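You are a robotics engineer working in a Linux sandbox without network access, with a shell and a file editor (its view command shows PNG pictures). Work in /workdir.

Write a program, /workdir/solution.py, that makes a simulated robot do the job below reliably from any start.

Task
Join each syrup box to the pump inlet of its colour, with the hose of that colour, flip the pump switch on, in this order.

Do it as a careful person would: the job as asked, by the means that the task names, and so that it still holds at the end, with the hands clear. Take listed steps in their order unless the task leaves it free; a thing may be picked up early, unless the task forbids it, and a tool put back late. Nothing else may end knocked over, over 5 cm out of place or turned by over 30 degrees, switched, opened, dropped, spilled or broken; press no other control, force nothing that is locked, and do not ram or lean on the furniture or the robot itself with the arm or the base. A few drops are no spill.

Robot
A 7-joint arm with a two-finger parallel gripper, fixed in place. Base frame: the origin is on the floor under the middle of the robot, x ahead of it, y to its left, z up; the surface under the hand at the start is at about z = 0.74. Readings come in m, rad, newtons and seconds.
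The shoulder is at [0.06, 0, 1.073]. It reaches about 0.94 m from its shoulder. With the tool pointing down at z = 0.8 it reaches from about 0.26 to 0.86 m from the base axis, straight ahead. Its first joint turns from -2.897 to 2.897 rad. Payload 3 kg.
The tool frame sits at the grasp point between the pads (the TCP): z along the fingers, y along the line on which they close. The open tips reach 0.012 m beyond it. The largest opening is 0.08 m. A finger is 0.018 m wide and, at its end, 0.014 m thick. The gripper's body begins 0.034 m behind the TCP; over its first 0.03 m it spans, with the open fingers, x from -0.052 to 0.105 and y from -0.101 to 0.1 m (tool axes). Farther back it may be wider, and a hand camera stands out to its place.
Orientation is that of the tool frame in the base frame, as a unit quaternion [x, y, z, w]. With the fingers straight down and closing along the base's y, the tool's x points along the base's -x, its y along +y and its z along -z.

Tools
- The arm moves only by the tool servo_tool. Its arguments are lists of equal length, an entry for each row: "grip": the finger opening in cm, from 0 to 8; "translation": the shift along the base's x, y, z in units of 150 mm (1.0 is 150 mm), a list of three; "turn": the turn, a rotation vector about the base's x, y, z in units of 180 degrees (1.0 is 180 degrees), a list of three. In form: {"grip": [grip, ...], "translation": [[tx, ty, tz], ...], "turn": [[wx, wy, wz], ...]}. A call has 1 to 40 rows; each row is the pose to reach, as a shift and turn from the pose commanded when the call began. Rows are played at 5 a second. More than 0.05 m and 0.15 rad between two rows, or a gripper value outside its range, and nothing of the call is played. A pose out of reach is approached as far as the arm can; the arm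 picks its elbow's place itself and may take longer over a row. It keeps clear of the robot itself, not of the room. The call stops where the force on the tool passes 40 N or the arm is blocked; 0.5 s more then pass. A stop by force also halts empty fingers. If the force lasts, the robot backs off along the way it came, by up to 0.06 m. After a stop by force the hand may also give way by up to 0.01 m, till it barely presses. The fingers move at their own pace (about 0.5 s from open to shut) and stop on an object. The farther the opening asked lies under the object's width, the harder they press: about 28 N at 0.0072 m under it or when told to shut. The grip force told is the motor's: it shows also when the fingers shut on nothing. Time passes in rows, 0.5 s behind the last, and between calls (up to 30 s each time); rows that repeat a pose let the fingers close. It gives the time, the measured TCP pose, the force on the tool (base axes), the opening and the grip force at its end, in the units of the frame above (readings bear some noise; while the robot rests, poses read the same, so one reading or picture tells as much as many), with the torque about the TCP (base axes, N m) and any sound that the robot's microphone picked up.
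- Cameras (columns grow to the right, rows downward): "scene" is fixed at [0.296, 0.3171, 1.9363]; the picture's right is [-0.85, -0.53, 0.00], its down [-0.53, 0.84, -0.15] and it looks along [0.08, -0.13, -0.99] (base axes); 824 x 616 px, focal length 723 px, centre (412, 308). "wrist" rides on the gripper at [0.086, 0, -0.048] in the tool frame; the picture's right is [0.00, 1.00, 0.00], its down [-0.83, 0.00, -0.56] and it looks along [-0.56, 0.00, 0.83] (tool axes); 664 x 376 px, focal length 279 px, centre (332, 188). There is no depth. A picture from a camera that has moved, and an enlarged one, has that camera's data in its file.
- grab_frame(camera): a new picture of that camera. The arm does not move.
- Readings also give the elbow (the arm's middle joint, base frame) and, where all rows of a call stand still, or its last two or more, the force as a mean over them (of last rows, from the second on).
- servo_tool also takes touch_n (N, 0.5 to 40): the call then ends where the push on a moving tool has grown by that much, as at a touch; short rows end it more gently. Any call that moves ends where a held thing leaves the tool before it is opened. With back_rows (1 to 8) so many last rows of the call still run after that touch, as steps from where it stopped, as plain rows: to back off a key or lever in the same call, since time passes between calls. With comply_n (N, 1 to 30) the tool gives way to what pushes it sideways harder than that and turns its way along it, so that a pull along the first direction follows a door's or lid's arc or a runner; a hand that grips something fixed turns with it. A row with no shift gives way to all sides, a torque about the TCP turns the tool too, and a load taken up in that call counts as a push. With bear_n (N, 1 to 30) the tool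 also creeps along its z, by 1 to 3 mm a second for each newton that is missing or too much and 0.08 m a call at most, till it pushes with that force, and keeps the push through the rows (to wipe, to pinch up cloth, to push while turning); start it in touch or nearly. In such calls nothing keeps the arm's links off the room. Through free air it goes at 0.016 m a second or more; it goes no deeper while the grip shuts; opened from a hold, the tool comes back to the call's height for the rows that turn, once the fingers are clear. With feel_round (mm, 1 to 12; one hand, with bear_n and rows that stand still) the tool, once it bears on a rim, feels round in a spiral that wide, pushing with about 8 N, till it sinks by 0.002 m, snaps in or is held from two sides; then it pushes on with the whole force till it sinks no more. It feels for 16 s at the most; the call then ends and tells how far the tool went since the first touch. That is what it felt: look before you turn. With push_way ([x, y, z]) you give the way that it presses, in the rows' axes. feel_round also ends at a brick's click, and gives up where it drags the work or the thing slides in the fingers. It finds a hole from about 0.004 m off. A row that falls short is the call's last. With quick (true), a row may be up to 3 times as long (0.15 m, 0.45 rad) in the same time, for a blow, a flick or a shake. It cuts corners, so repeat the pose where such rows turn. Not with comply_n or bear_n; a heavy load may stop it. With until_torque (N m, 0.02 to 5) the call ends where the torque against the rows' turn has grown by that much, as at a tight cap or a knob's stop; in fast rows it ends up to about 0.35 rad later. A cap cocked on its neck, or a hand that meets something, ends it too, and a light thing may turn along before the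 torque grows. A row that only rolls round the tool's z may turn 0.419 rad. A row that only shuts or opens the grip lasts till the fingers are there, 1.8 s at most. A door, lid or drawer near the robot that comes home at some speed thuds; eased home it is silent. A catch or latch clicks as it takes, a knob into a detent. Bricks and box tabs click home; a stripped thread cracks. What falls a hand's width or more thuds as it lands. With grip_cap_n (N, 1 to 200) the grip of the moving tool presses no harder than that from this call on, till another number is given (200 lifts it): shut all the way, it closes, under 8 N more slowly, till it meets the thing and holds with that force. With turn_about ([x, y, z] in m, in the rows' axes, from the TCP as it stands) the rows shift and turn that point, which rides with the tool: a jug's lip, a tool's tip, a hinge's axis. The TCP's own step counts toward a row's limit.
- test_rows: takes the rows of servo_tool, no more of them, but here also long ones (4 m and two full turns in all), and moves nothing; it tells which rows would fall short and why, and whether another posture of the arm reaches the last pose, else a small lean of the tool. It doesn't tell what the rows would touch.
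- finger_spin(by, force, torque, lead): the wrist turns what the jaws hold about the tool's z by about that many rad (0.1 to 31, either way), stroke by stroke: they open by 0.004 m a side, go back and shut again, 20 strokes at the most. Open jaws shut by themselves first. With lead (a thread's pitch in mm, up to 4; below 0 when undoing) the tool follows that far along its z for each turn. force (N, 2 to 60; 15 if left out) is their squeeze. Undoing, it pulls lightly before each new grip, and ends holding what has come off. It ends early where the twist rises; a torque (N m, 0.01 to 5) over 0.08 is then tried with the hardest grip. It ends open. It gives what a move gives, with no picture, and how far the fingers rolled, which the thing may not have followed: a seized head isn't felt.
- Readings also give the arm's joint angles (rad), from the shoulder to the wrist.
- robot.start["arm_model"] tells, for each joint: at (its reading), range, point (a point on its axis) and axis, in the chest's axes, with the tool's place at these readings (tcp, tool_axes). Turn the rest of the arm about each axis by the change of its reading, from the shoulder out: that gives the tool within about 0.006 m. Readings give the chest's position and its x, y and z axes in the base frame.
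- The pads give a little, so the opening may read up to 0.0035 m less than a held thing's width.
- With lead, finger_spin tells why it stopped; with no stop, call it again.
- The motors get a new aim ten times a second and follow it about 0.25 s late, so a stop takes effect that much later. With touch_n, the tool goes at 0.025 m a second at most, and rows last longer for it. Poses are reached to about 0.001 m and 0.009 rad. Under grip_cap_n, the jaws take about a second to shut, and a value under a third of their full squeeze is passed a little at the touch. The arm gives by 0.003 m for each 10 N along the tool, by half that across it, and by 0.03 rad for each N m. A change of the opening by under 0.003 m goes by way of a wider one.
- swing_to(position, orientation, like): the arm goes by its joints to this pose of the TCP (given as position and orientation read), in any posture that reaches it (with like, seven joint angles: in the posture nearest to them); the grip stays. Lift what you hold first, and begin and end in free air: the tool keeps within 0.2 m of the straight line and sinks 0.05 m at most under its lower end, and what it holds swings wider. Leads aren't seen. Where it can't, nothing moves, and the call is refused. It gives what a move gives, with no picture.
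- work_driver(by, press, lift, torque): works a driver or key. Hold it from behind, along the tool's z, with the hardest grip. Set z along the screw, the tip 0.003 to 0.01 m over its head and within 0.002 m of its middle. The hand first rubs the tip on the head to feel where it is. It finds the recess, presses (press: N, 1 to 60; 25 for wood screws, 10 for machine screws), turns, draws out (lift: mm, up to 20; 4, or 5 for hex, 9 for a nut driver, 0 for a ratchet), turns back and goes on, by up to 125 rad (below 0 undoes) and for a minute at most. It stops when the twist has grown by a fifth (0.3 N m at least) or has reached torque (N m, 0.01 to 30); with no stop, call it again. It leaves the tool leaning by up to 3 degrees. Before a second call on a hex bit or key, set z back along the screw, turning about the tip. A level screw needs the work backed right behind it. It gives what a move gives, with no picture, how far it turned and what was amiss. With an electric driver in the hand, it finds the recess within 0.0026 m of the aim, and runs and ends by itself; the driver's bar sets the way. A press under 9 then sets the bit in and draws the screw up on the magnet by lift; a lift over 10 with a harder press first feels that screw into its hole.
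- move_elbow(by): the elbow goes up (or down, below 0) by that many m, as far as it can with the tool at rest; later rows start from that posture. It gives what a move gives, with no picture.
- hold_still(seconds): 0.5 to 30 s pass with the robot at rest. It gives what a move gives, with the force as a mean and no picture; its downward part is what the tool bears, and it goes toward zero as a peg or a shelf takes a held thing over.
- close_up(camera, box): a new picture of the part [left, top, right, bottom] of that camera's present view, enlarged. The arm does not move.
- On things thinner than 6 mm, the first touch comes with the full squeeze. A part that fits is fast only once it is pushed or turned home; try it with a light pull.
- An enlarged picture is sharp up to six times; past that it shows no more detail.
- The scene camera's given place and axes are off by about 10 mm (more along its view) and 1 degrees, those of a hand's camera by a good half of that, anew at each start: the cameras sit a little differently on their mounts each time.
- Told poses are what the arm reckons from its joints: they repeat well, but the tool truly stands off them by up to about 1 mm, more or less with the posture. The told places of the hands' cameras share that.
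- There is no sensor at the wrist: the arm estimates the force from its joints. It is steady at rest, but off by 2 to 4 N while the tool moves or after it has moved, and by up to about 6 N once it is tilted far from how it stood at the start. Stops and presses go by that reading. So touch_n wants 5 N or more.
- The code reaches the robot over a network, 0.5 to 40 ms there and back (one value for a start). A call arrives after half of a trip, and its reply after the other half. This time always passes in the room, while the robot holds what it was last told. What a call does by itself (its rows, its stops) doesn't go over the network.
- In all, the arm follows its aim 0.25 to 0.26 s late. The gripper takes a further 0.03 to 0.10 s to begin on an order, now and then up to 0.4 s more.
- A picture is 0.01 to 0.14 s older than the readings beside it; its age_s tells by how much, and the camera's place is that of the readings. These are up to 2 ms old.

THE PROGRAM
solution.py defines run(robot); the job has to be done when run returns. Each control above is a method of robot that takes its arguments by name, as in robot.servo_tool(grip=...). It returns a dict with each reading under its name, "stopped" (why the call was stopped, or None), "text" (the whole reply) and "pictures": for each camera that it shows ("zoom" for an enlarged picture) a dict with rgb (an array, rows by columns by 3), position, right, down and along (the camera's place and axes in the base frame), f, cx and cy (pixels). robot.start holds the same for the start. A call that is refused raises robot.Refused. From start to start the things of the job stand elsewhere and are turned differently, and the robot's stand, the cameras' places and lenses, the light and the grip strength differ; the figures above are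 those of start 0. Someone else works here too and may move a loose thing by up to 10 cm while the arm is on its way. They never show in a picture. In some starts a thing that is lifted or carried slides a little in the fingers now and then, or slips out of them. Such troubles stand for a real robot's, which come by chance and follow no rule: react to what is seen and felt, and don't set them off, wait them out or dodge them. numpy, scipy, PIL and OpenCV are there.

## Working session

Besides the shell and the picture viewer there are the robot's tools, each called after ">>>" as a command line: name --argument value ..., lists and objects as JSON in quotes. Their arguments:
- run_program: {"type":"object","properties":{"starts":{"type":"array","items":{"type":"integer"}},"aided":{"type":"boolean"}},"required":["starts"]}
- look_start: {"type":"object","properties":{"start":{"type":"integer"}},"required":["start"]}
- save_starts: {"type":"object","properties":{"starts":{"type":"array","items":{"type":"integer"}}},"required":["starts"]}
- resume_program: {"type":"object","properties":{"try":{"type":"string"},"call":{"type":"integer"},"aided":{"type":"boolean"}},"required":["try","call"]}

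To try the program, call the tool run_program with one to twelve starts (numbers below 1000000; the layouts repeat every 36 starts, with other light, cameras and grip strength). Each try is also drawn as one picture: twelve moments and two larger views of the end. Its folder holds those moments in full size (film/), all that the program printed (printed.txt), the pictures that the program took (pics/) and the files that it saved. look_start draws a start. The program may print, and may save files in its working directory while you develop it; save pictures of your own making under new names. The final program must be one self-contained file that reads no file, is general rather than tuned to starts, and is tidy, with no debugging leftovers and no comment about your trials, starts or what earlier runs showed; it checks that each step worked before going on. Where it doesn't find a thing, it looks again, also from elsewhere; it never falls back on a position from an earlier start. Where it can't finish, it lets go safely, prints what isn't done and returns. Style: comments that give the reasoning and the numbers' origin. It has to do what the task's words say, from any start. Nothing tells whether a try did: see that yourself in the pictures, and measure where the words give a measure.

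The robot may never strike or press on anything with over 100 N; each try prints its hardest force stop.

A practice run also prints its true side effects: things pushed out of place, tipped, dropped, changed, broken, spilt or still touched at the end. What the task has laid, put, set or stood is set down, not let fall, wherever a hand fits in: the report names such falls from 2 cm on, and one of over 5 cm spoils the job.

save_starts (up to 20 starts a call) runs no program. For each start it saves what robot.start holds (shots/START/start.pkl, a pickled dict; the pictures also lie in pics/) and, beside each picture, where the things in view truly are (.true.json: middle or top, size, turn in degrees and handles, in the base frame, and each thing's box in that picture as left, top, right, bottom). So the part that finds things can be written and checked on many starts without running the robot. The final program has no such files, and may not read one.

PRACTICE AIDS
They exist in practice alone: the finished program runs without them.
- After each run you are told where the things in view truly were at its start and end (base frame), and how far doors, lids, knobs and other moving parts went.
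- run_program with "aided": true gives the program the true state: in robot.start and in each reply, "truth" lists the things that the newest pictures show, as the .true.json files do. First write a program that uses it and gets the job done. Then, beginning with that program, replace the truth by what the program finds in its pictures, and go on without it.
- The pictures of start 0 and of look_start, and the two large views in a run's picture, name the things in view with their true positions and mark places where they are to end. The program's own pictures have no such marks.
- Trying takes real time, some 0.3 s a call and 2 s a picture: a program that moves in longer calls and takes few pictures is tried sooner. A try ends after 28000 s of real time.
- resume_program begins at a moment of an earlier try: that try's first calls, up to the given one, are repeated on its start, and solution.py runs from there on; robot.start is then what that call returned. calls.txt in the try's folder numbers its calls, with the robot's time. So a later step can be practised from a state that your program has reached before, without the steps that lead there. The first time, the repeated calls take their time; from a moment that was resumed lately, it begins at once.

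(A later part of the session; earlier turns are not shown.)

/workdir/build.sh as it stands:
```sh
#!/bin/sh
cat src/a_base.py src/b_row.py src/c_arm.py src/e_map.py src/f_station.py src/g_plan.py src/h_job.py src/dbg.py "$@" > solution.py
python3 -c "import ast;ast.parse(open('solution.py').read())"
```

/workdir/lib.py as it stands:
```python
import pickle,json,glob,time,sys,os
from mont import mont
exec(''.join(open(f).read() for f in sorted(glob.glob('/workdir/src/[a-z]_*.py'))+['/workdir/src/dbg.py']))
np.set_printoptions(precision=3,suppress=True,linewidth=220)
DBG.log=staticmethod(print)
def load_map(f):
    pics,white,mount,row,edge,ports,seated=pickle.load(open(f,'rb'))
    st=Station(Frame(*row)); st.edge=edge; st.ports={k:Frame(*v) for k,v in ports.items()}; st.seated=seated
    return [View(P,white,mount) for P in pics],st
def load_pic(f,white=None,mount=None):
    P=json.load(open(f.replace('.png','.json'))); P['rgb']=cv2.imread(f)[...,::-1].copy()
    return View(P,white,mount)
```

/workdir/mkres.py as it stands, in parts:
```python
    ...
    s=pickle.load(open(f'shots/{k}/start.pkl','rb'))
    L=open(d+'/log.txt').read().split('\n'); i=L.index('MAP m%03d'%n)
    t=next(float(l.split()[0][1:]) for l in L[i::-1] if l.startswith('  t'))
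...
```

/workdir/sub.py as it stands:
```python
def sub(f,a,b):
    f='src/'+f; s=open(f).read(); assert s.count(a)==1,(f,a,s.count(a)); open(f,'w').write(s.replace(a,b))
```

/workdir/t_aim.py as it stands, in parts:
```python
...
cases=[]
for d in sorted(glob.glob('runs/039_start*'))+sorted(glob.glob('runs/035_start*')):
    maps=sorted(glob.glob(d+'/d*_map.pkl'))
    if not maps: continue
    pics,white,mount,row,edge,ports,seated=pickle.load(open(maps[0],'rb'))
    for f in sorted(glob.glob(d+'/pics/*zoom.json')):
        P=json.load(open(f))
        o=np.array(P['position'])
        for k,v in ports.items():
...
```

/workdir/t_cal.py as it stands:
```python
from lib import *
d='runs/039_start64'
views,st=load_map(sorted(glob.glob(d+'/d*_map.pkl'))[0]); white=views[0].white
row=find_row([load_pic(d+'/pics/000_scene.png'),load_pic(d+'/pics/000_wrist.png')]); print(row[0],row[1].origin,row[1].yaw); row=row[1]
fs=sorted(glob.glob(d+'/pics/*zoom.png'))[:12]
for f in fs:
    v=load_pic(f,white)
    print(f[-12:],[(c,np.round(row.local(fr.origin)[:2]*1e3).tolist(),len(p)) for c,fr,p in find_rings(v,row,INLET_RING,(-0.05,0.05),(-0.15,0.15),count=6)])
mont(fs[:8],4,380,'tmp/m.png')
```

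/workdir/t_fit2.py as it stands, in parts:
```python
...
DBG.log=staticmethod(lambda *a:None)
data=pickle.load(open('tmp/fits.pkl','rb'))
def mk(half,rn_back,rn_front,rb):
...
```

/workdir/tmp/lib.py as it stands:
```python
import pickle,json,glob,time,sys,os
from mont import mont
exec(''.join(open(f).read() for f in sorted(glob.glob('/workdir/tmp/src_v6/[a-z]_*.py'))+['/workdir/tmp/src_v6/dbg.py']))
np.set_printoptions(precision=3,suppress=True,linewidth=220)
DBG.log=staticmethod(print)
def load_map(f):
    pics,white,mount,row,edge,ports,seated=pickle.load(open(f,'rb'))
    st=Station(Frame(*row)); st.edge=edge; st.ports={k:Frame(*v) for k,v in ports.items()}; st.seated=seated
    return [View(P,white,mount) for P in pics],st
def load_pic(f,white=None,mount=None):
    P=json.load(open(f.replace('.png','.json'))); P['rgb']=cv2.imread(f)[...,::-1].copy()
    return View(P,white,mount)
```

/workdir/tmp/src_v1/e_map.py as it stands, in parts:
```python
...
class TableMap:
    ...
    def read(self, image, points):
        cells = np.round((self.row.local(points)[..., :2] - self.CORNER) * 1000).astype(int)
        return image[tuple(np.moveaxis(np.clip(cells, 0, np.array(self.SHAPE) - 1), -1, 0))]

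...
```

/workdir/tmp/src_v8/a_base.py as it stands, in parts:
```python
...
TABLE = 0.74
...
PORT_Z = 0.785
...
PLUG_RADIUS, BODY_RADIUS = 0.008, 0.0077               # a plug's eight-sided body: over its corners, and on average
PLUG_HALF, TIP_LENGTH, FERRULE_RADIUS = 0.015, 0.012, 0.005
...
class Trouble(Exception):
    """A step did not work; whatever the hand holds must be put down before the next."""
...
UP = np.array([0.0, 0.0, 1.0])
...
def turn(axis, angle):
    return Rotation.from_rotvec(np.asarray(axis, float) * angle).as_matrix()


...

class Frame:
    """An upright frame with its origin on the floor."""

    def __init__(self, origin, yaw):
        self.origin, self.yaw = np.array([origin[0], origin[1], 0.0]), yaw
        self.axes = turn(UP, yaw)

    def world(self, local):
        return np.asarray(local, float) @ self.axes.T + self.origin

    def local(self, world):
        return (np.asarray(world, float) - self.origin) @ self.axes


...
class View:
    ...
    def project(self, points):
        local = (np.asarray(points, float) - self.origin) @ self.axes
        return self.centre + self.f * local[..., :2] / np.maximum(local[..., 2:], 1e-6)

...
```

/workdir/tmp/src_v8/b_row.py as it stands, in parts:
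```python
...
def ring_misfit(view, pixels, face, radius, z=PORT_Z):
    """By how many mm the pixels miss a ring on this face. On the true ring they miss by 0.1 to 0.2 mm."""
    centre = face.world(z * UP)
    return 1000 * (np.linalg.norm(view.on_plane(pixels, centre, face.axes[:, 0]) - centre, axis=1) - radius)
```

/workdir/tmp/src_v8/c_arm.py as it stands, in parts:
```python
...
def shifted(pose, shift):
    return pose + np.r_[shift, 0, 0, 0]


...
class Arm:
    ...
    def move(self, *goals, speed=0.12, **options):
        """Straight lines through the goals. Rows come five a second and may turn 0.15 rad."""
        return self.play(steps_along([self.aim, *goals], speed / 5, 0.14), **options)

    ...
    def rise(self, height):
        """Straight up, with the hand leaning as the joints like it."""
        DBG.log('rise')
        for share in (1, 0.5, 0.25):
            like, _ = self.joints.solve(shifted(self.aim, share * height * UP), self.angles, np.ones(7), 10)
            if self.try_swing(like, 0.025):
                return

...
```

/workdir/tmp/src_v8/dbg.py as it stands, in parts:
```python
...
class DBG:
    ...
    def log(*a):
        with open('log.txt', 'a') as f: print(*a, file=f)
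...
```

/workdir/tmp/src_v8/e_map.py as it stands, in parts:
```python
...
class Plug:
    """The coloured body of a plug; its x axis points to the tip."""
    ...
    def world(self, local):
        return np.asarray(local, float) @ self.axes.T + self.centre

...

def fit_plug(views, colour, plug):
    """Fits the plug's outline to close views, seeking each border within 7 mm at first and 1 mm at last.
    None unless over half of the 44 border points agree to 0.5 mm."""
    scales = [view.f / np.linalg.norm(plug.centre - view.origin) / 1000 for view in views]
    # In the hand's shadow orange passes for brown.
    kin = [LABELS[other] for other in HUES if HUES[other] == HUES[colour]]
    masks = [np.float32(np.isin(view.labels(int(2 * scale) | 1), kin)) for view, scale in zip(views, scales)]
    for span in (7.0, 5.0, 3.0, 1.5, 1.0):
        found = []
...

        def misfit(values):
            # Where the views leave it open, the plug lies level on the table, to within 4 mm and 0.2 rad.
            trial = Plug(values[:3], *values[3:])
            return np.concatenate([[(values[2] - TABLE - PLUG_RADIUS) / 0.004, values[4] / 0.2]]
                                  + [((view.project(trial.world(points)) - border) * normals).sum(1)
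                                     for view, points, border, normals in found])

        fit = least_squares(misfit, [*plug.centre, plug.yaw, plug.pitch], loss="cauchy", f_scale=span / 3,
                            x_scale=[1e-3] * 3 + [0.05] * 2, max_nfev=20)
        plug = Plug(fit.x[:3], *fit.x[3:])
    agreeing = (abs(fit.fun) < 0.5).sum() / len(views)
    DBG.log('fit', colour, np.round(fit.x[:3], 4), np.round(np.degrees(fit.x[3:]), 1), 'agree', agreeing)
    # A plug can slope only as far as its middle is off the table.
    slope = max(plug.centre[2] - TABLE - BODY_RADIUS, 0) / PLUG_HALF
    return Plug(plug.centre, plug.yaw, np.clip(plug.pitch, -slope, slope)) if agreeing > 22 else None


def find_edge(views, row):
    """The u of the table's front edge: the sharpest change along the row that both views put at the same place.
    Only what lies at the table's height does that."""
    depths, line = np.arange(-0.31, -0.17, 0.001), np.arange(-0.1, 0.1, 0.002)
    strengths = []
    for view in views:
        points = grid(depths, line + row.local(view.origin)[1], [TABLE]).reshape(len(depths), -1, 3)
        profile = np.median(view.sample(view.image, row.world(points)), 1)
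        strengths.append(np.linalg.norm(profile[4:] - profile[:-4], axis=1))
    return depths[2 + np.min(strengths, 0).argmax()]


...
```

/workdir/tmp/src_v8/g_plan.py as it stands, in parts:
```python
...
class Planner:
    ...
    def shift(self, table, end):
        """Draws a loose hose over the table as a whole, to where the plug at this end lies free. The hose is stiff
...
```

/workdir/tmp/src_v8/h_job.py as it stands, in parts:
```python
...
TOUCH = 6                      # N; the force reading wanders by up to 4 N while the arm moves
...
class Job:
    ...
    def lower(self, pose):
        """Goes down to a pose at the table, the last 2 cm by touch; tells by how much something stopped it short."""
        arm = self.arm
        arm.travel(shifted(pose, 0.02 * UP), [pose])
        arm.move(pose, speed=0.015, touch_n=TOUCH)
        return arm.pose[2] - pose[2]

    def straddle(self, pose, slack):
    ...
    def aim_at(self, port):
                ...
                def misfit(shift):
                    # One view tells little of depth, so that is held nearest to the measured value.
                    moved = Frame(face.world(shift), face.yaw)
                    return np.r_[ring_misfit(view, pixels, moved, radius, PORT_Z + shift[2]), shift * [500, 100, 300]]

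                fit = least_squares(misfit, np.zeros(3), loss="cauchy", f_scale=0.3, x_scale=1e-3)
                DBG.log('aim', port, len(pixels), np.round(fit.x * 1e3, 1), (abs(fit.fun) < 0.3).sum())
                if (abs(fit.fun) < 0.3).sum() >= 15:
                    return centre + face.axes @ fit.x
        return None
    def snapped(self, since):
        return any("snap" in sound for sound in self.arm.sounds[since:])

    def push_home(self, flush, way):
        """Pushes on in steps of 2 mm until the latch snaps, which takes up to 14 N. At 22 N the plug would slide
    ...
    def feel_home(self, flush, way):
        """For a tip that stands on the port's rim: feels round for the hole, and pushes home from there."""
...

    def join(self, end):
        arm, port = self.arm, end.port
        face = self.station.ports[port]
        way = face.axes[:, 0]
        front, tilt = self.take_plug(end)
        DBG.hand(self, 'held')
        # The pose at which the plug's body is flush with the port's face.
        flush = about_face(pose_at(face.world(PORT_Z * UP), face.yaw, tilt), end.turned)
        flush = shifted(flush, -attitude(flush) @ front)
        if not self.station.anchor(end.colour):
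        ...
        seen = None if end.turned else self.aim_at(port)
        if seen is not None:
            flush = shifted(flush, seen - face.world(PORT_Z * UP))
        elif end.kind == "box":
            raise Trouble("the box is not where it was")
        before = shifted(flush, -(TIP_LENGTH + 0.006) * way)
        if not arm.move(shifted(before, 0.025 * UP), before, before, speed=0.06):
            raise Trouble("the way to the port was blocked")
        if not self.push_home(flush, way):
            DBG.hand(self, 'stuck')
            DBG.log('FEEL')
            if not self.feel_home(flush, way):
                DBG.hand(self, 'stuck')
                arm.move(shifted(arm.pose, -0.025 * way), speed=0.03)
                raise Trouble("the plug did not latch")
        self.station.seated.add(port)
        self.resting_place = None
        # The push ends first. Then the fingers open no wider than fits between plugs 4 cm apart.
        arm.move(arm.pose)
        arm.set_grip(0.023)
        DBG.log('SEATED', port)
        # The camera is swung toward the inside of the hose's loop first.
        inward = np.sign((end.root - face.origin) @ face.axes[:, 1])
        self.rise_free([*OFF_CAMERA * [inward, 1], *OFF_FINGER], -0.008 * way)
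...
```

```bash
cd /workdir && cat > t_fit.py <<'EOF'
from lib import *
import re
from multiprocessing import Pool
DBG.log=staticmethod(lambda *a:None)
src=open('src/e_map.py').read()
fp=src[src.index('def fit_plug'):src.index('def find_edge')]
def variant(sig):
    s=fp.replace('def fit_plug','def f2')
    s=s.replace("""np.concatenate([[(values[2] - TABLE - PLUG_RADIUS) / 0.004, values[4] / 0.2]]
                                  + [((view.project(trial.world(points)) - border) * normals).sum(1)
                                     for view, points, border, normals in found])""",
    """np.concatenate([[min(values[2] - TABLE - BODY_RADIUS - PLUG_HALF*abs(values[4]), 0) / %f], soft(np.array([(values[2] - TABLE - PLUG_RADIUS) / 0.004, values[4] / 0.2]),span/3)]
                                  + [soft(((view.project(trial.world(points)) - border) * normals).sum(1),span/3)
                                     for view, points, border, normals in found])"""%sig)
    s=s.replace('loss="cauchy", f_scale=span / 3,','').replace('(abs(fit.fun) < 0.5)','(abs(fit.fun) < soft(0.5,1/3))').replace('if agreeing > 22 else None',', agreeing, plug.pitch')
    g=dict(globals()); exec(s,g); return g['f2']
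def soft(r,s): return s*np.sign(r)*np.sqrt(np.log1p((r/s)**2))
F=[variant(1000),variant(0.002),variant(0.001)]
def do(d):
    maps=sorted(glob.glob(d+'/d*_map.pkl')); out=[]
    pics,white,mount,row,edge,ports,seated=pickle.load(open(maps[0],'rb'))
    zs=[(f,json.load(open(f))) for f in sorted(glob.glob(d+'/pics/*zoom.json'),key=lambda f:int(os.path.basename(f).split('_')[0]))]
    k0=0
    for l in open(d+'/log.txt'):
        m=re.match(r'fit (\w+) \[(.*?)\] \[(.*?)\] agree ([\d.]+)',l)
        if not m: continue
        c=np.array(m[2].split(),float); yaw,pitch=np.radians(np.array(m[3].split(),float))
        def ok(P):
            loc=np.array([P['right'],P['down'],P['along']])@(c-np.array(P['position']))
            px=np.array([P['cx'],P['cy']])+P['f']*loc[:2]/loc[2]
            return 0<loc[2]<0.24 and P['f']>500 and np.linalg.norm(px-[332,188])<110
        for k in range(k0,len(zs)-1):
            if ok(zs[k][1]) and ok(zs[k+1][1]): break
        else: continue
        k0=k+2
        views=[load_pic(zs[j][0].replace('.json','.png'),white,mount) for j in (k,k+1)]
        p0=Plug([*c[:2],max(c[2],0.748)],yaw)
        out.append((zs[k][0],m[1],c,np.degrees(pitch),float(m[4]),yaw,[(r[0].centre,np.degrees(r[2]),r[1]) for r in (f(views,m[1],p0) for f in F)]))
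    return out
with Pool(4) as p: R=sum(p.map(do,sorted(glob.glob('runs/039_start*'))+sorted(glob.glob('runs/035_start*'))),[])
pickle.dump(R,open('tmp/fits.pkl','wb')); print(len(R))
for f,col,c,pitch,ag,yaw,rs in R:
    ds=[(r[0]-c)@turn(UP,yaw)*1e3 for r in rs]
    if max(abs(d).max() for d in ds)>1.0 or c[2]<0.7455: print(f[5:-10],col,'z%.1f p%.0f a%.0f'%((c[2]-TABLE)*1e3,pitch,ag),*['| %s p%.0f a%.0f'%(np.round(d,1),r[1],r[2]) for d,r in zip(ds,rs)])
EOF
nproc; time python3 t_fit.py
```

```text
2
246
039_start38/pics/1995 brown z6.1 p2 a39 | [-0.  0. -0.] p1 a40 | [0.5 0.  0.6] p1 a38 | [1.1 0.  1.2] p1 a36
039_start38/pics/2248 orange z6.8 p6 a28 | [-0.  0. -0.] p6 a29 | [-0.7  0.1  0.5] p5 a30 | [-1.4  0.2  1.3] p3 a30
039_start60/pics/280 red z4.7 p2 a43 | [-0. -0. -0.] p2 a44 | [ 0.9 -0.1  2. ] p3 a40 | [ 1.4 -0.2  3.2] p3 a38
039_start60/pics/467 yellow z5.1 p10 a28 | [ 0.1 -0.  -0.1] p10 a27 | [-3.2  0.8  2.8] p2 a26 | [-2.9  0.9  2.9] p1 a28
039_start60/pics/522 orange z6.5 p6 a29 | [ 0.1 -0.  -0.2] p6 a30 | [-0.8  0.1  0.8] p4 a28 | [-1.   0.1  1.3] p1 a28
039_start60/pics/1162 green z9.8 p-9 a32 | [-1.   0.1  1.4] p-12 a34 | [-0.8  0.1  1.1] p-11 a32 | [-1.   0.1  1.3] p-12 a34
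039_start60/pics/1726 yellow z7.2 p4 a33 | [-0.1 -0.   0. ] p4 a33 | [-0.8  0.1  0.7] p3 a32 | [-1.1  0.1  1. ] p2 a32
039_start61/pics/506 yellow z7.1 p6 a32 | [-0.  0.  0.] p6 a32 | [-0.8  0.   0.6] p5 a31 | [-1.5 -0.   1.1] p3 a30
039_start62/pics/070 brown z5.7 p3 a38 | [ 0. -0.  0.] p3 a39 | [0.2 0.  0.6] p2 a40 | [1.2 0.1 1.7] p1 a37
039_start62/pics/523 orange z5.7 p5 a32 | [ 0.1 -0.   0.1] p5 a32 | [-1.2 -0.   1.3] p2 a28 | [-1.5 -0.   1.8] p0 a30
039_start62/pics/578 yellow z5.9 p6 a33 | [ 0.  0. -0.] p6 a34 | [-0.7 -0.1  0.9] p2 a32 | [-1.4 -0.1  1.5] p1 a31
039_start63/pics/267 orange z6.6 p6 a38 | [-0.5 -0.1  1.3] p-0 a38 | [-0.6 -0.1  1.4] p0 a38 | [-0.6 -0.1  1.4] p0 a38
039_start63/pics/423 orange z6.2 p8 a28 | [-0.1 -0.   0.1] p8 a28 | [-1.7  0.1  1.3] p5 a28 | [-3.   0.2  2.1] p4 a24
039_start63/pics/530 yellow z5.0 p10 a34 | [0.  0.1 0. ] p10 a34 | [-2.8  0.   2.5] p4 a31 | [-3.5  0.   3. ] p2 a29
039_start64/pics/108 brown z4.9 p1 a40 | [ 0.   0.  -0.1] p1 a40 | [0.8 0.1 1. ] p0 a37 | [1.5 0.1 1.9] p-0 a36
039_start64/pics/164 blue z4.1 p0 a42 | [ 0.1 -0.  -0.1] p0 a43 | [0.3 0.  0.3] p0 a43 | [1.4 0.  2. ] p0 a36
039_start64/pics/220 red z5.8 p1 a38 | [ 0. -0.  0.] p1 a38 | [0.5 0.  0.6] p1 a38 | [0.9 0.1 1.2] p0 a38
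039_start67/pics/123 brown z6.1 p4 a38 | [ 0.1 -0.   0. ] p4 a38 | [0.6 0.  1.2] p3 a37 | [1.2 0.  1.9] p2 a38
039_start67/pics/236 blue z7.1 p6 a42 | [-0.  0. -0.] p6 a42 | [0.5 0.  1.2] p7 a42 | [0.9 0.  2.2] p8 a42
039_start67/pics/413 yellow z6.4 p5 a30 | [-0.1 -0.   0.1] p5 a30 | [-0.9  0.   0.8] p3 a32 | [-1.5  0.1  1.3] p2 a31
039_start68/pics/081 brown z6.4 p2 a40 | [-0.  0. -0.] p3 a41 | [0.1 0.  0.3] p2 a40 | [0.7 0.1 1.1] p2 a38
039_start68/pics/217 red z8.0 p6 a30 | [ 0.  0. -0.] p6 a30 | [0.3 0.  0.8] p7 a31 | [0.5 0.  1.3] p7 a30
039_start68/pics/385 yellow z7.1 p6 a30 | [-0.  0.  0.] p6 a30 | [-0.8  0.   0.7] p5 a29 | [-1.2 -0.   1.1] p4 a29
039_start70/pics/111 brown z6.0 p1 a42 | [ 0. -0.  0.] p1 a42 | [ 0.6 -0.   0.6] p1 a40 | [1.2 0.  1.3] p1 a40
039_start70/pics/200 blue z7.9 p6 a42 | [-0. -0.  0.] p6 a43 | [ 0.2 -0.   0.7] p6 a42 | [ 0.5 -0.   1.2] p7 a43
039_start71/pics/165 blue z7.5 p5 a42 | [-0.  0.  0.] p5 a43 | [0.3 0.  0.6] p6 a43 | [0.5 0.  1.3] p6 a42
039_start71/pics/499 yellow z5.3 p10 a27 | [-0.1  0.   0. ] p10 a28 | [-1.9  0.3  1.8] p5 a26 | [-2.4  0.5  2.6] p2 a26
035_start147/pics/100 brown z5.9 p1 a44 | [0. 0. 0.] p1 a44 | [0.3 0.  0.4] p1 a44 | [0.8 0.  1.1] p0 a40
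035_start147/pics/251 blue z10.2 p-8 a36 | [-2.4  0.2 -1.7] p-5 a10 | [-2.1  0.2 -1.4] p-4 a10 | [-2.2  0.  -1.3] p-5 a10
035_start147/pics/612 yellow z6.6 p8 a29 | [-0.  0.  0.] p8 a29 | [-1.3  0.3  1.1] p5 a28 | [-2.   0.4  1.6] p4 a27
035_start48/pics/108 brown z5.7 p1 a26 | [-0. -0. -0.] p1 a26 | [ 0.3 -0.   0.5] p1 a26 | [ 1.5 -0.   1.6] p1 a23
035_start48/pics/275 orange z8.1 p5 a26 | [-0.4 -0.4  1.1] p-0 a30 | [-0.4 -0.4  1.1] p-0 a30 | [-0.4 -0.4  1.1] p-0 a30
035_start48/pics/386 yellow z5.1 p8 a21 | [0. 0. 0.] p8 a21 | [-2.4 -0.1  2.2] p4 a20 | [-3.2  0.4  2.8] p2 a22
035_start48/pics/519 yellow z6.2 p6 a31 | [ 0.  0. -0.] p5 a32 | [-0.5  0.1  0.4] p5 a30 | [-1.6  0.3  1.6] p2 a30
035_start49/pics/105 brown z5.1 p4 a34 | [0.1 0.  0. ] p4 a35 | [1.3 0.  1.9] p2 a36 | [1.8 0.  2.5] p1 a36
035_start49/pics/161 red z6.4 p5 a43 | [ 0.  -0.   0.1] p5 a44 | [ 0.6 -0.   1.4] p6 a42 | [ 1.  -0.   2.4] p6 a40
035_start49/pics/323 yellow z6.6 p5 a30 | [-0. -0.  0.] p5 a32 | [-0.5 -0.   0.4] p5 a31 | [-1.3  0.1  1.3] p2 a32
035_start52/pics/072 brown z5.9 p5 a37 | [-0. -0.  0.] p5 a37 | [-0.1  0.1  0.8] p3 a36 | [0.1 0.1 1.3] p2 a36
035_start52/pics/105 red z6.5 p2 a40 | [-0. -0.  0.] p2 a40 | [0.4 0.  0.6] p2 a40 | [0.9 0.1 1.1] p1 a40
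035_start52/pics/393 orange z5.9 p8 a34 | [-0.1  0.  -0. ] p8 a34 | [-0.7 -0.   1.1] p4 a36 | [-1.4 -0.   1.8] p2 a34
035_start52/pics/500 yellow z6.7 p5 a34 | [ 0.  -0.1 -0. ] p5 a35 | [-0.7 -0.1  0.8] p3 a34 | [-1.1 -0.1  1. ] p2 a34
035_start53/pics/261 yellow z6.0 p6 a29 | [ 0.3 -0.1  0.7] p0 a35 | [-0.  -0.1  1. ] p0 a35 | [-0.4 -0.2  1.3] p-0 a33
035_start53/pics/430 orange z6.2 p5 a25 | [-0. -0. -0.] p5 a26 | [-1.   0.2  0.9] p3 a22 | [-1.8  0.3  1.6] p1 a22
035_start53/pics/1023 yellow z5.4 p5 a30 | [-0.1  0.   0.1] p5 a30 | [-1.7  0.1  1.6] p2 a30 | [-2.2  0.1  2. ] p0 a28
035_start55/pics/448 green z7.1 p-5 a26 | [ 0.1 -0.1 -0. ] p-5 a26 | [-1.4  0.   0.8] p-4 a27 | [-2.2  0.1  1.3] p-5 a26
035_start55/pics/803 yellow z7.0 p7 a25 | [0. 0. 0.] p7 a26 | [-1.6  0.4  0.9] p5 a22 | [-2.6  0.5  1.5] p4 a24
035_start57/pics/474 orange z6.8 p5 a31 | [-0. -0. -0.] p5 a32 | [-0.7 -0.   0.5] p4 a29 | [-0.5 -0.1  1.1] p1 a30
035_start57/pics/530 yellow z6.1 p5 a26 | [0. 0. 0.] p5 a28 | [-1.   0.   0.8] p3 a26 | [-2.  -0.1  1.5] p2 a22
035_start81/pics/070 brown z6.8 p3 a41 | [-0. -0. -0.] p3 a42 | [ 0.4 -0.   0.6] p2 a38 | [0.7 0.  1. ] p2 a37
035_start81/pics/422 orange z6.7 p5 a26 | [0. 0. 0.] p5 a26 | [-1.3  0.1  1.2] p2 a29 | [-1.8  0.1  1.9] p0 a30
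035_start81/pics/475 yellow z6.6 p6 a34 | [-0. -0. -0.] p6 a35 | [-0.8 -0.   0.7] p4 a36 | [-1.3 -0.1  1.4] p2 a35
real	0m45.831s
user	1m16.454s
sys	0m3.341s
```

```bash
cd /workdir && python3 t_cal.py; grep -h "^cal" runs/03[159]_*/log.txt | cut -c1-170
```

```text
1.9182308 [0.63 0.2  0.  ] -0.03490658503988659
005_zoom.png [('red', [-10.0, 99.0], 60), ('brown', [-8.0, 26.0], 60), ('blue', [-8.0, 63.0], 60), ('orange', [-6.0, -12.0], 60), ('yellow', [-6.0, -49.0], 60), ('green', [-4.0, -85.0], 60)]
007_zoom.png [('yellow', [-10.0, -52.0], 60), ('blue', [-14.0, 59.0], 60), ('orange', [-12.0, -16.0], 60), ('brown', [-12.0, 23.0], 60), ('green', [-10.0, -91.0], 60), ('blue', [24.0, 75.0], 27)]
010_zoom.png [('yellow', [2.0, -150.0], 60), ('red', [-6.0, 101.0], 60), ('brown', [-4.0, 27.0], 60), ('blue', [-6.0, 65.0], 60), ('orange', [-4.0, -9.0], 60), ('yellow', [-2.0, -46.0], 60)]
013_zoom.png [('yellow', [-10.0, -144.0], 44), ('red', [-12.0, 96.0], 60), ('blue', [22.0, 93.0], 36), ('blue', [-12.0, 60.0], 59), ('brown', [-12.0, 24.0], 60), (None, [24.0, 6.0], 32)]
019_zoom.png [('red', [-10.0, 102.0], 60), ('brown', [-8.0, 27.0], 60), ('yellow', [-6.0, -46.0], 60), ('blue', [-10.0, 65.0], 60), ('orange', [-6.0, -9.0], 60), ('yellow', [-4.0, -149.0], 44)]
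021_zoom.png [('blue', [-14.0, 60.0], 60), ('orange', [-12.0, -15.0], 60), ('brown', [-12.0, 23.0], 60), ('yellow', [-10.0, -51.0], 60), ('red', [-14.0, 99.0], 60), ('green', [-10.0, -90.0], 60)]
024_zoom.png [('yellow', [2.0, -148.0], 60), ('red', [-6.0, 104.0], 60), ('brown', [-4.0, 29.0], 60), ('blue', [-6.0, 66.0], 60), ('orange', [-2.0, -9.0], 60), ('green', [0.0, -81.0], 49)]
027_zoom.png [('yellow', [-10.0, -141.0], 46), ('blue', [-12.0, 63.0], 60), ('red', [-14.0, 99.0], 60), ('blue', [22.0, 47.0], 39), ('orange', [-10.0, -10.0], 60), ('brown', [-12.0, 26.0], 60)]
033_zoom.png [('red', [-10.0, 98.0], 60), ('blue', [-8.0, 62.0], 60), ('brown', [-8.0, 23.0], 60), ('orange', [-6.0, -13.0], 60), ('yellow', [-6.0, -51.0], 60), ('green', [-4.0, -88.0], 60)]
035_zoom.png [('yellow', [-10.0, -55.0], 60), ('brown', [-12.0, 20.0], 60), ('orange', [-12.0, -19.0], 60), ('green', [-10.0, -94.0], 60), ('blue', [-12.0, 60.0], 34), ('blue', [24.0, 48.0], 21)]
038_zoom.png [('red', [-6.0, 99.0], 60), ('brown', [-4.0, 24.0], 60), ('blue', [-6.0, 62.0], 60), ('yellow', [-2.0, -49.0], 60), ('orange', [-2.0, -13.0], 60), ('green', [0.0, -87.0], 60)]
041_zoom.png [('yellow', [-10.0, -150.0], 36), ('red', [-12.0, 93.0], 60), ('blue', [-12.0, 57.0], 60), ('brown', [-10.0, 20.0], 60), ('blue', [22.0, 96.0], 35), ('yellow', [-10.0, -52.0], 60)]
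cal 23 [ 3.8  2.6 -4.3] [-0.65  0.55  0.33] [ 0.52435099  0.30024709 -0.00486922] 0.18611185695633325 [160. 148. 131.]
cal 22 [ 4.4  1.7 -4.8] [-0.8   0.45  0.21] [ 0.52408681  0.30056372 -0.00102343] 0.19197485771328335 [160. 148. 131.]
cal 23 [ 3.2  2.4 -4.4] [-0.74  0.65  0.1 ] [0.52445172 0.30057888 0.00118612] 0.15046653641687635 [160. 148. 131.]
cal 24 [ 9.8  5.6 -4.2] [0.32 0.51 0.66] [0.62522542 0.24973472 0.00228641] 0.10561977509652293 [150. 145. 141.]
cal 24 [-0.7 -3.8 -3.6] [ 0.14 -0.05 -0.33] [0.33645754 0.54856866 0.78802217] 0.08886883585556074 [177. 162. 142.]
cal 22 [-2.5  1.7 16.5] [ 0.59 -0.1   0.47] [0.30028169 0.58364196 0.78429471] 0.11375893086148103 [193.5 179.  160.5]
cal 24 [ 2.8  3.6 12.2] [-0.09 -0.48  0.26] [0.30116128 0.51289633 0.78269977] 0.09148400036538933 [168.  155.  126.5]
cal 24 [-5.6 -0.2 -7.8] [ 0.23  0.2  -0.38] [0.37156791 0.51195662 0.78710795] 0.15061232573315014 [172. 160. 139.]
cal 23 [-0.9  3.1  4.8] [ 0.18 -0.28  0.06] [0.5253763  0.15058025 0.00165365] 0.0646718378421434 [189.5 180.5 157. ]
cal 24 [-10.   -0.4   5.7] [ 0.22  0.39 -0.69] [0.52519479 0.15002522 0.00415356] 0.14294863897705914 [150. 127.  99.]
cal 22 [ 2.4  2.5 -6.2] [ 0.26 -0.57  0.14] [0.52412077 0.30005173 0.00529081] 0.0768303507219445 [166. 155. 135.]
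cal 23 [-3.8  1.4 -4.8] [-0.15  0.06  0.58] [6.24380299e-01 1.49443167e-01 2.75261714e-04] 0.1568746328489308 [191. 173. 146.]
cal 24 [-1.   0.9 -3.4] [ 0.02  0.26 -0.55] [ 0.67520544  0.14997388 -0.00067739] 0.06773638508945391 [156. 144. 120.]
cal 24 [-4.5  4.5  5.1] [ 0.95 -0.11 -0.08] [0.57651355 0.25183518 0.00195532] 0.12349156003321499 [177.  167.5 154. ]
cal 24 [ 3.7 -3.2  3. ] [-0.33 -0.41 -0.23] [ 0.51264134 -0.30072122 -0.78268381] 0.14058181799558173 [175. 156. 137.]
cal 23 [1.1 2.7 5. ] [-0.67 -0.61  0.05] [ 0.57564266  0.10060281 -0.00199272] 0.11997306060021473 [189. 178. 157.]
cal 23 [ -2.4  -1.3 -10.3] [ 0.11 -0.19 -0.34] [0.62524958 0.14964981 0.00258152] 0.20385218634226543 [160. 150. 130.]
cal 23 [2.4 3.  0.5] [ 0.08 -0.02 -0.13] [0.3347149  0.54895269 0.78662719] 0.10433112611884285 [151. 144. 131.]
cal 23 [-0.   0.2 -1.5] [0.13 0.04 0.38] [0.33690846 0.47716724 0.78545955] 0.093276481218936 [166. 146. 123.]
cal 24 [ 5.4 -3.2  4.1] [ 0.1  -0.34  0.01] [ 0.67564944  0.15035838 -0.00256652] 0.09400046585471192 [171.5 169.  160. ]
cal 24 [-0.8 -5.9 -0.7] [ 0.48 -0.38  0.4 ] [ 0.67506101  0.14966739 -0.00129638] 0.08868965827742506 [183.  161.  134.5]
cal 22 [-6.7  1.6 -4.3] [-0.04  0.4  -0.45] [0.675685   0.10078626 0.00366929] 0.1197566295167863 [158. 152. 129.]
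cal 24 [ -0.9  -2.4 -11. ] [ 0.25 -0.35  0.15] [ 0.54779006 -0.33617255 -0.78652247] 0.11550345130705106 [198. 177. 156.]
cal 22 [12.3 -9.1 20.2] [-2.16  0.52 15.12] [ 0.61827211  0.20371429 -0.33624501] 3.250114233824205 [133. 130. 116.]
cal 24 [ 4.6  4.6 19.7] [ 0.31  0.04 11.27] [ 0.61567205  0.19978938 -0.25559447] 3.4949629251541303 [133. 130. 116.]
cal 21 [ -2.3   1.4 -19.8] [ 0.38 -0.86 -0.11] [ 0.62575516  0.20059975 -0.00334965] 0.09044195576110842 [133. 130. 116.]
cal 23 [-0.5  4.7  0.7] [-0.28  0.19 -0.15] [0.37162596 0.58280232 0.79204402] 0.13398206776576732 [154. 154. 142.]
cal 24 [-0.6  0.3  2.8] [-0.1   0.16 -0.16] [5.76288137e-01 1.00117654e-01 3.42038317e-04] 0.12648919304754022 [154. 145. 129.]
cal 23 [-2.8 -0.5 -0.7] [-0.25 -0.1  -0.21] [ 0.54726606 -0.19527319 -0.78497908] 0.09006630274262586 [149. 139. 119.]
cal 24 [ 6.1 -2.4 10.6] [ 0.38  0.41 -0.25] [0.57487696 0.20005919 0.00280064] 0.07256255384699167 [148. 134. 121.]
```

```bash
cd /workdir && head -2100 runs/039_start38/log.txt | awk '/^refused/{n++; if(n<=4||n%300==0)print NR": "$0; next} {print NR": "$0}' | cut -c1-200 | head -40; grep -c refused runs/03[159]_*/log.txt | awk -F: '$2>5'; sed -n 1,12p runs/039_start38/calls.txt | cut -c1-300
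```

```text
1:   t1.0 [-0.1183, 0.3659, 1.2115] [-0.1, -0.0, 0.0] F [-0.9, -0.1, 0.4] w 0.0256 q [0.9, -0.8, 0.8, 2.2, 0.5, 1.6, 1.5]   
2: swing [1.1 0.  0.  2.3 0.1 1.1 0.3] margin 0.78
3: refused [1.08 0.04 0.   2.26 0.09 1.09 0.26]
4: refused [ 1.07 -0.01  0.05  2.25  0.12  1.13  0.34]
5: refused [ 1.05 -0.07  0.1   2.25  0.15  1.16  0.42]
6: refused [ 1.04 -0.12  0.15  2.24  0.17  1.19  0.5 ]
209:   t7.5 [-0.1233, 0.3932, 1.2438] [15.8, 4.5, 8.3] F [0.9, 0.2, -0.5] w 0.0256 q [0.9, -0.8, 0.8, 2.1, 0.5, 1.5, 1.3]   
301:   t9.8 [-0.1151, 0.3582, 1.1869] [40.3, 11.0, -3.1] F [2.4, 0.6, 0.0] w 0.0256 q [1.1, -0.8, 0.8, 2.3, 0.3, 1.4, 1.0]   
304: refused [ 1.17 -0.15  0.18  2.33  0.07  1.16  0.31]
315: rise
317:   t10.8 [-0.1148, 0.3586, 1.2172] [40.1, 11.4, -2.3] F [0.8, -0.5, -0.4] w 0.0256 q [1.1, -0.8, 0.7, 2.2, 0.3, 1.5, 1.0]   
573:   t14.8 [-0.1155, 0.3808, 1.2302] [47.8, 13.0, 0.8] F [0.2, 0.2, 0.3] w 0.0256 q [1.1, -0.7, 0.7, 2.2, 0.3, 1.4, 0.8]   
607: refused [ 1.26 -0.16  0.04  2.3   0.11  1.    0.26]
685: rise
688:   t17.0 [-0.1151, 0.3819, 1.2452] [47.9, 13.6, 1.0] F [3.0, 0.4, -1.1] w 0.0256 q [1.1, -0.7, 0.7, 2.1, 0.3, 1.4, 0.8]   
909: refused [ 1.22 -0.75  0.28  2.39  0.25  1.53  0.57]
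1185: rise
1210: refused [ 1.17 -0.17  0.15  2.16  0.11  1.23  0.44]
1308:   t25.9 [-0.1197, 0.3004, 1.1693] [75.8, -2.0, -27.6] F [1.9, -0.7, 0.0] w 0.0256 q [1.5, -0.5, 0.6, 2.2, -0.1, 1.7, 0.7]   
1511: refused [ 1.09 -0.07  0.1   2.25  0.05  1.11  0.19]
1619:   t30.6 [-0.1363, 0.2984, 1.1712] [74.7, -6.3, -25.5] F [2.6, -0.5, 0.0] w 0.0256 q [1.5, -0.4, 0.6, 2.2, -0.0, 1.8, 0.8]   
1667: rise
1669:   t32.0 [-0.1362, 0.298, 1.2016] [74.5, -5.6, -25.0] F [1.7, -1.2, -1.1] w 0.0256 q [1.5, -0.5, 0.6, 2.1, 0.0, 1.8, 0.7]   
1781:   t34.1 [-0.1431, 0.2847, 1.2062] [79.2, -8.0, -24.6] F [1.2, -0.3, -0.3] w 0.0256 q [1.5, -0.5, 0.6, 2.1, 0.0, 1.8, 0.7]   
1815: refused [ 1.23  0.01 -0.12  2.04  0.1   1.31  0.28]
1892:   t36.3 [-0.1549, 0.3092, 1.2105] [75.5, -5.1, -17.2] F [1.3, 0.4, 0.8] w 0.0256 q [1.4, -0.5, 0.6, 2.1, 0.1, 1.7, 0.7]   
1915:   t42.7 [-0.0513, 0.2637, 1.2132] [76.2, 20.8, 15.7] F [1.2, -0.1, 0.3] w 0.0256 q [1.6, -1.2, 0.2, 2.7, 0.4, 1.2, 0.4]   
1916:   t45.5 [0.27, 0.4211, 0.9694] [44.1, -15.3, -0.0] F [1.4, -2.3, -0.3] w 0.0256 q [1.1, 0.0, 0.0, 2.3, 0.1, 1.1, 0.3]   
1917: swing [ 0.9 -0.3 -0.   2.8  0.1  0.6 -0.6] margin 0.28
1918:   t47.6 [0.3029, 0.3147, 0.9498] [83.8, 5.1, 0.0] F [1.4, 0.2, 0.5] w 0.0256 q [0.9, -0.3, -0.0, 2.8, 0.1, 0.6, -0.6]   
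1919: swing [ 1.4 -0.1  0.   2.5 -0.1  0.7  1.4] margin 0.55
1920:   t51.1 [0.1639, 0.4585, 0.95] [3.9, 5.2, -0.3] F [1.1, 0.4, 0.3] w 0.0256 q [1.2, -0.1, 0.2, 2.5, -0.1, 0.7, 1.4]   
1921: swing [ 1.1 -0.2  0.   2.7 -0.3  0.3  0.6] margin 0.31
1922:   t53.1 [0.2481, 0.4005, 0.9401] [44.0, 15.0, 0.3] F [1.1, 2.6, -1.0] w 0.0256 q [1.1, -0.2, 0.0, 2.7, -0.3, 0.3, 0.6]   
1923:   t54.3 [0.2481, 0.4003, 0.86] [44.2, 14.9, 0.0] F [2.1, 1.0, 1.8] w 0.0256 q [1.1, 0.1, -0.0, 2.7, -0.6, 0.1, 0.9]   
1924: cal 23 [-0.   0.2 -1.5] [0.13 0.04 0.38] [0.33690846 0.47716724 0.78545955] 0.093276481218936 [166. 146. 123.]
1925:   t55.7 [0.2477, 0.4006, 0.9403] [44.2, 14.9, 0.1] F [-1.0, 1.6, -1.3] w 0.0256 q [1.1, -0.2, 0.1, 2.7, -0.2, 0.3, 0.6]   
1926: swing [ 1.6  0.2 -0.   2.2 -0.2  0.6  0.9] margin 0.84
1927:   t57.3 [0.0676, 0.5758, 0.9502] [45.0, 10.0, -0.1] F [3.2, 1.0, 0.1] w 0.0256 q [1.6, 0.2, -0.0, 2.2, -0.2, 0.6, 0.9]   
1928: box blue 60 [0.0004 0.1722] yaw 0.3 med 0.08
runs/039_start38/log.txt:1898
1 1.0 s servo_tool
2 7.5 s swing_to
3 9.8 s swing_to
4 10.8 s swing_to
5 14.8 s swing_to
6 17.0 s swing_to
7 25.9 s swing_to
8 30.6 s swing_to
9 32.0 s swing_to
10 34.1 s swing_to
11 36.3 s swing_to
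12 42.7 s swing_to
```

```bash
cd /workdir && cat > tmp/e9.py <<'EOF'
import sys; sys.path.insert(0,'/workdir')
from sub import sub
# helper
sub('a_base.py','''class Frame:
    """An upright''','''def muted(errors, scale):
    """Errors for a least-squares fit in which those far over this scale count little, as in Cauchy's loss. What is
    known beforehand can then stand beside them at its full weight."""
    return scale * np.sign(errors) * np.sqrt(np.log1p((errors / scale) ** 2))


class Frame:
    """An upright''')
# G
sub('e_map.py','''            # Where the views leave it open, the plug lies level on the table, to within 4 mm and 0.2 rad.
            trial = Plug(values[:3], *values[3:])
            return np.concatenate([[(values[2] - TABLE - PLUG_RADIUS) / 0.004, values[4] / 0.2]]
                                  + [((view.project(trial.world(points)) - border) * normals).sum(1)
                                     for view, points, border, normals in found])

        fit = least_squares(misfit, [*plug.centre, plug.yaw, plug.pitch], loss="cauchy", f_scale=span / 3,
                            x_scale=[1e-3] * 3 + [0.05] * 2, max_nfev=20)
        plug = Plug(fit.x[:3], *fit.x[3:])
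    agreeing = (abs(fit.fun) < 0.5).sum() / len(views)
''','''            trial, height = Plug(values[:3], *values[3:]), values[2] - TABLE
            errors = [((view.project(trial.world(points)) - border) * normals).sum(1)
                      for view, points, border, normals in found]
            # Where the views leave it open, the plug lies level on the table, to within 4 mm and 0.2 rad.
            errors.append([(height - PLUG_RADIUS) / 0.004, trial.pitch / 0.2])
            # The bright ferrule mirrors the body's colour, which would draw that end down into the table.
            sunk = max(BODY_RADIUS + PLUG_HALF * abs(trial.pitch) - height, 0)
            return np.r_[muted(np.concatenate(errors), span / 3), sunk / 0.002]

        fit = least_squares(misfit, [*plug.centre, plug.yaw, plug.pitch], x_scale=[1e-3] * 3 + [0.05] * 2, max_nfev=20)
        plug = Plug(fit.x[:3], *fit.x[3:])
    agreeing = (abs(fit.fun) < muted(0.5, span / 3)).sum() / len(views)
''')
# F
sub('h_job.py','''                    # One view tells little of depth, so that is held nearest to the measured value.
                    moved = Frame(face.world(shift), face.yaw)
                    return np.r_[ring_misfit(view, pixels, moved, radius, PORT_Z + shift[2]), shift * [500, 100, 300]]

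                fit = least_squares(misfit, np.zeros(3), loss="cauchy", f_scale=0.3, x_scale=1e-3)
                DBG.log('aim', port, len(pixels), np.round(fit.x * 1e3, 1), (abs(fit.fun) < 0.3).sum())
                if (abs(fit.fun) < 0.3).sum() >= 15:
''','''                    errors = ring_misfit(view, pixels, Frame(face.world(shift), face.yaw), radius, PORT_Z + shift[2])
                    # One view hardly tells nearer from higher, but a port can only slide, not rise.
                    return np.r_[muted(errors, 0.3), shift * [300, 100, 800]]

                fit = least_squares(misfit, np.zeros(3), x_scale=1e-3)
                DBG.log('aim', port, len(pixels), np.round(fit.x * 1e3, 1), (abs(fit.fun) < muted(0.3, 0.3)).sum())
                if (abs(fit.fun) < muted(0.3, 0.3)).sum() >= 15:
''')
# A
sub('h_job.py','''    def join(self, end):
''','''    def back_off(self, way):
        """Draws a plug back from its port, unless the latch still snaps while the push is eased."""
        arm = self.arm
        heard = len(arm.sounds)
        for step in (0.0015,) * 5 + (0.018,):
            arm.move(shifted(arm.pose, -step * way), speed=0.03, **({"touch_n": TOUCH} if step > 0.01 else {}))
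            if self.snapped(heard):
                return True
        return False

    def join(self, end):
''')
sub('h_job.py','''        if not self.push_home(flush, way):
            DBG.hand(self, 'stuck')
            DBG.log('FEEL')
            if not self.feel_home(flush, way):
                DBG.hand(self, 'stuck')
                arm.move(shifted(arm.pose, -0.025 * way), speed=0.03)
                raise Trouble("the plug did not latch")
''','''        if not (self.push_home(flush, way) or self.feel_home(flush, way) or self.back_off(way)):
            raise Trouble("the plug did not latch")
''')
sub('h_job.py','''        arm = self.arm
        arm.move(shifted(flush, -(TIP_LENGTH + 0.002) * way), speed=0.02)
''','''        arm = self.arm
        DBG.hand(self, 'stuck')
        DBG.log('FEEL')
        arm.move(shifted(flush, -(TIP_LENGTH + 0.002) * way), speed=0.02)
''')
EOF
python3 tmp/e9.py; grep -n "snap" runs/03[159]_*/log.txt | wc -l; grep -c FEEL runs/03[159]_*/log.txt | awk -F: '$2>0'; grep -h -A3 "^FEEL" runs/03[159]_*/log.txt | cut -c1-175
```

```text
302
runs/031_start65/log.txt:1
runs/035_start147/log.txt:1
runs/035_start48/log.txt:1
runs/035_start49/log.txt:1
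runs/035_start55/log.txt:1
runs/039_start60/log.txt:4
runs/039_start61/log.txt:1
runs/039_start67/log.txt:1
FEEL
  t150.0 [0.4846, 0.1709, 0.7931] [-179.8, -20.0, 0.2] F [-1.5, 0.0, -0.7] w 0.015 q [1.1, 0.5, -0.8, 2.5, -1.1, -0.3, -1.6]   
  t160.3 [0.4943, 0.1694, 0.7931] [-179.5, -19.7, -0.4] F [-0.6, 0.4, -0.4] w 0.015 q [0.9, 0.5, -0.7, 2.5, -1.2, -0.2, -1.6] stopped in row 4: it sank and bears again, or is 
  t161.2 [0.4942, 0.1694, 0.793] [-179.4, -19.8, -0.5] F [6.7, 2.6, -1.2] w 0.015 q [1.0, 0.5, -0.7, 2.5, -1.1, -0.2, -1.6]   
--
FEEL
  t306.2 [0.4834, 0.3595, 0.7917] [-179.6, -20.0, -0.1] F [0.3, 0.5, 0.6] w 0.0148 q [0.8, 0.5, -0.2, 2.3, -0.9, 0.2, -1.6]   
  t320.2 [0.4934, 0.3599, 0.7974] [-179.5, -19.7, -0.0] F [-0.1, 1.3, 0.0] w 0.0148 q [0.8, 0.5, -0.1, 2.2, -0.9, 0.2, -1.6] stopped in row 4: it sank and bears again, or is h
  t321.1 [0.4933, 0.36, 0.7974] [-179.5, -19.8, -0.0] F [5.1, 0.9, -0.9] w 0.0148 q [0.8, 0.5, -0.1, 2.2, -0.9, 0.2, -1.6]   
--
FEEL
  t826.0 [0.5839, 0.502, 0.7911] [-0.6, 28.8, -0.1] F [-1.7, -3.0, 0.5] w 0.0143 q [1.6, 1.2, -0.8, 1.7, 0.8, 0.4, 0.5]   
  t842.8 [0.599, 0.5011, 0.7967] [0.1, 27.5, 0.2] F [-3.5, -1.4, 0.9] w 0.0146 q [1.5, 1.1, -0.8, 1.6, 0.7, 0.4, 0.5] stopped in row 4: it sank and bears again, or is held fro
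  t843.5 [0.599, 0.5011, 0.7967] [0.1, 27.5, 0.2] F [-3.2, -1.4, 1.3] w 0.0146 q [1.5, 1.1, -0.8, 1.6, 0.7, 0.4, 0.5]   
--
FEEL
  t602.2 [0.6348, -0.1118, 0.7944] [0.1, 29.1, -0.1] F [-1.7, -0.2, 0.8] w 0.0147 q [-0.1, 0.7, -0.3, 2.2, -1.2, -0.4, 0.9]   
  t609.9 [0.6429, -0.1123, 0.7894] [-0.2, 27.8, -0.7] F [-1.8, -0.9, 1.7] w 0.0145 q [-0.2, 0.7, -0.2, 2.1, -1.3, -0.3, 1.0] stopped in row 4: it sank and bears again, or is h
  t610.6 [0.6429, -0.1123, 0.7893] [-0.2, 27.8, -0.7] F [-1.0, -1.4, 2.5] w 0.0145 q [-0.2, 0.7, -0.2, 2.1, -1.3, -0.3, 1.0]   
--
FEEL
  t569.8 [0.5161, -0.2514, 0.7942] [-4.1, 29.1, -0.1] F [0.2, 1.5, -0.9] w 0.015 q [-0.6, 0.6, -0.2, 2.4, -1.1, -0.4, 0.4]   
  t587.5 [0.531, -0.249, 0.7921] [-4.6, 28.6, 0.6] F [-7.5, 1.9, -3.3] w 0.015 q [-0.7, 0.6, -0.1, 2.3, -1.1, -0.4, 0.5]   [0.0063, 0.0037, -0.002]
  t589.1 [0.5309, -0.2491, 0.7919] [-4.4, 29.0, 0.5] F [-0.8, 2.7, -2.6] w 0.015 q [-0.7, 0.6, -0.1, 2.3, -1.1, -0.4, 0.5] stopped in row 4: the force on the tool changed by a
--
FEEL
  t62.0 [0.6281, 0.0913, 0.7962] [-0.1, 20.0, -0.1] F [0.6, -0.1, 0.2] w 0.0149 q [0.7, 0.6, -0.3, 2.2, 1.0, 0.1, -0.6]   
  t80.3 [0.6468, 0.0866, 0.7901] [-0.6, 20.2, -1.6] F [-0.2, -0.4, 0.5] w 0.0152 q [0.7, 0.7, -0.4, 2.2, 1.0, 0.1, -0.5] stopped in row 4: it sank and bears again, or is held 
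  t82.0 [0.6366, 0.0863, 0.7898] [-0.8, 20.2, -1.6] F [0.5, -1.8, 1.5] w 0.0152 q [0.7, 0.6, -0.4, 2.2, 1.0, 0.1, -0.6]   
--
FEEL
  t609.7 [0.6399, -0.0221, 0.7959] [-0.6, 29.5, -0.1] F [7.5, -2.3, -1.7] w 0.0152 q [0.3, 0.7, -0.6, 2.2, -1.0, -0.4, 1.1]   
  t612.2 [0.6477, -0.0225, 0.7943] [-0.3, 29.4, -0.2] F [1.9, -2.3, 0.7] w 0.0152 q [0.3, 0.7, -0.5, 2.2, -1.1, -0.4, 1.1] stopped in row 4: it sank and bears again, or is hel
  t613.3 [0.6472, -0.0228, 0.7944] [-0.2, 29.3, -0.3] F [-3.4, -0.9, -1.0] w 0.0152 q [0.3, 0.7, -0.5, 2.2, -1.1, -0.4, 1.1] stopped in row 2: the force on the tool changed by
--
FEEL
  t928.0 [0.634, 0.0412, 0.7911] [-0.1, 20.1, 0.0] F [1.4, -3.5, 1.4] w 0.0149 q [0.5, 0.6, -0.3, 2.2, 1.1, 0.0, -0.8]   
  t946.1 [0.6442, 0.0426, 0.7936] [-0.3, 19.8, -3.2] F [-5.9, 1.0, 1.1] w 0.0149 q [0.6, 0.6, -0.4, 2.2, 0.9, 0.1, -0.6]   [0.0054, 0.0013, 0.0028]
  t947.0 [0.6442, 0.0425, 0.7936] [-0.2, 19.9, -3.3] F [3.9, 1.6, -3.9] w 0.0149 q [0.6, 0.6, -0.4, 2.2, 0.9, 0.1, -0.6]   
--
FEEL
  t2289.9 [0.6186, -0.0317, 0.7943] [1.8, 29.4, 0.0] F [6.9, -1.3, -2.3] w 0.0152 q [0.0, 0.6, -0.2, 2.4, -0.5, -0.4, 0.4]   
  t2297.7 [0.6243, -0.0328, 0.7944] [1.7, 27.5, -0.2] F [-1.6, -0.5, 1.3] w 0.0152 q [-0.0, 0.6, -0.2, 2.4, -0.6, -0.3, 0.4] stopped in row 4: it sank and bears again, or is h
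  t2298.4 [0.6243, -0.0327, 0.7943] [1.7, 27.5, -0.2] F [1.3, -1.2, 1.0] w 0.0152 q [-0.0, 0.6, -0.2, 2.4, -0.6, -0.3, 0.4]   
--
FEEL
  t292.6 [0.6349, 0.2099, 0.7925] [179.8, -20.1, -0.0] F [2.0, -0.3, -0.9] w 0.015 q [0.2, 0.6, 0.0, 2.1, -0.9, 0.2, -2.0]   
  t298.1 [0.6456, 0.2102, 0.7962] [179.7, -20.0, -0.4] F [0.7, 0.3, -1.4] w 0.015 q [0.2, 0.6, 0.1, 2.1, -0.8, 0.2, -2.1] stopped in row 4: it sank and bears again, or is held
  t299.1 [0.6453, 0.2102, 0.7961] [179.7, -20.2, -0.4] F [8.4, 1.0, -2.9] w 0.015 q [0.2, 0.6, 0.1, 2.1, -0.9, 0.2, -2.1]   
--
FEEL
  t89.3 [0.3794, 0.5059, 0.7945] [45.6, 19.9, -0.1] F [-0.5, 2.1, -1.5] w 0.0148 q [1.5, 0.6, -0.3, 2.2, 0.8, 0.1, -0.3]   
  t99.2 [0.3929, 0.5187, 0.7918] [45.6, 19.4, 0.3] F [-1.0, -0.3, -0.8] w 0.0151 q [1.4, 0.7, -0.3, 2.1, 0.7, 0.1, -0.3] stopped in row 4: it sank and bears again, or is held 
  t100.9 [0.3857, 0.5111, 0.7918] [45.6, 19.4, 0.3] F [0.0, 0.4, -0.4] w 0.0151 q [1.4, 0.6, -0.3, 2.1, 0.8, 0.1, -0.3]   
```

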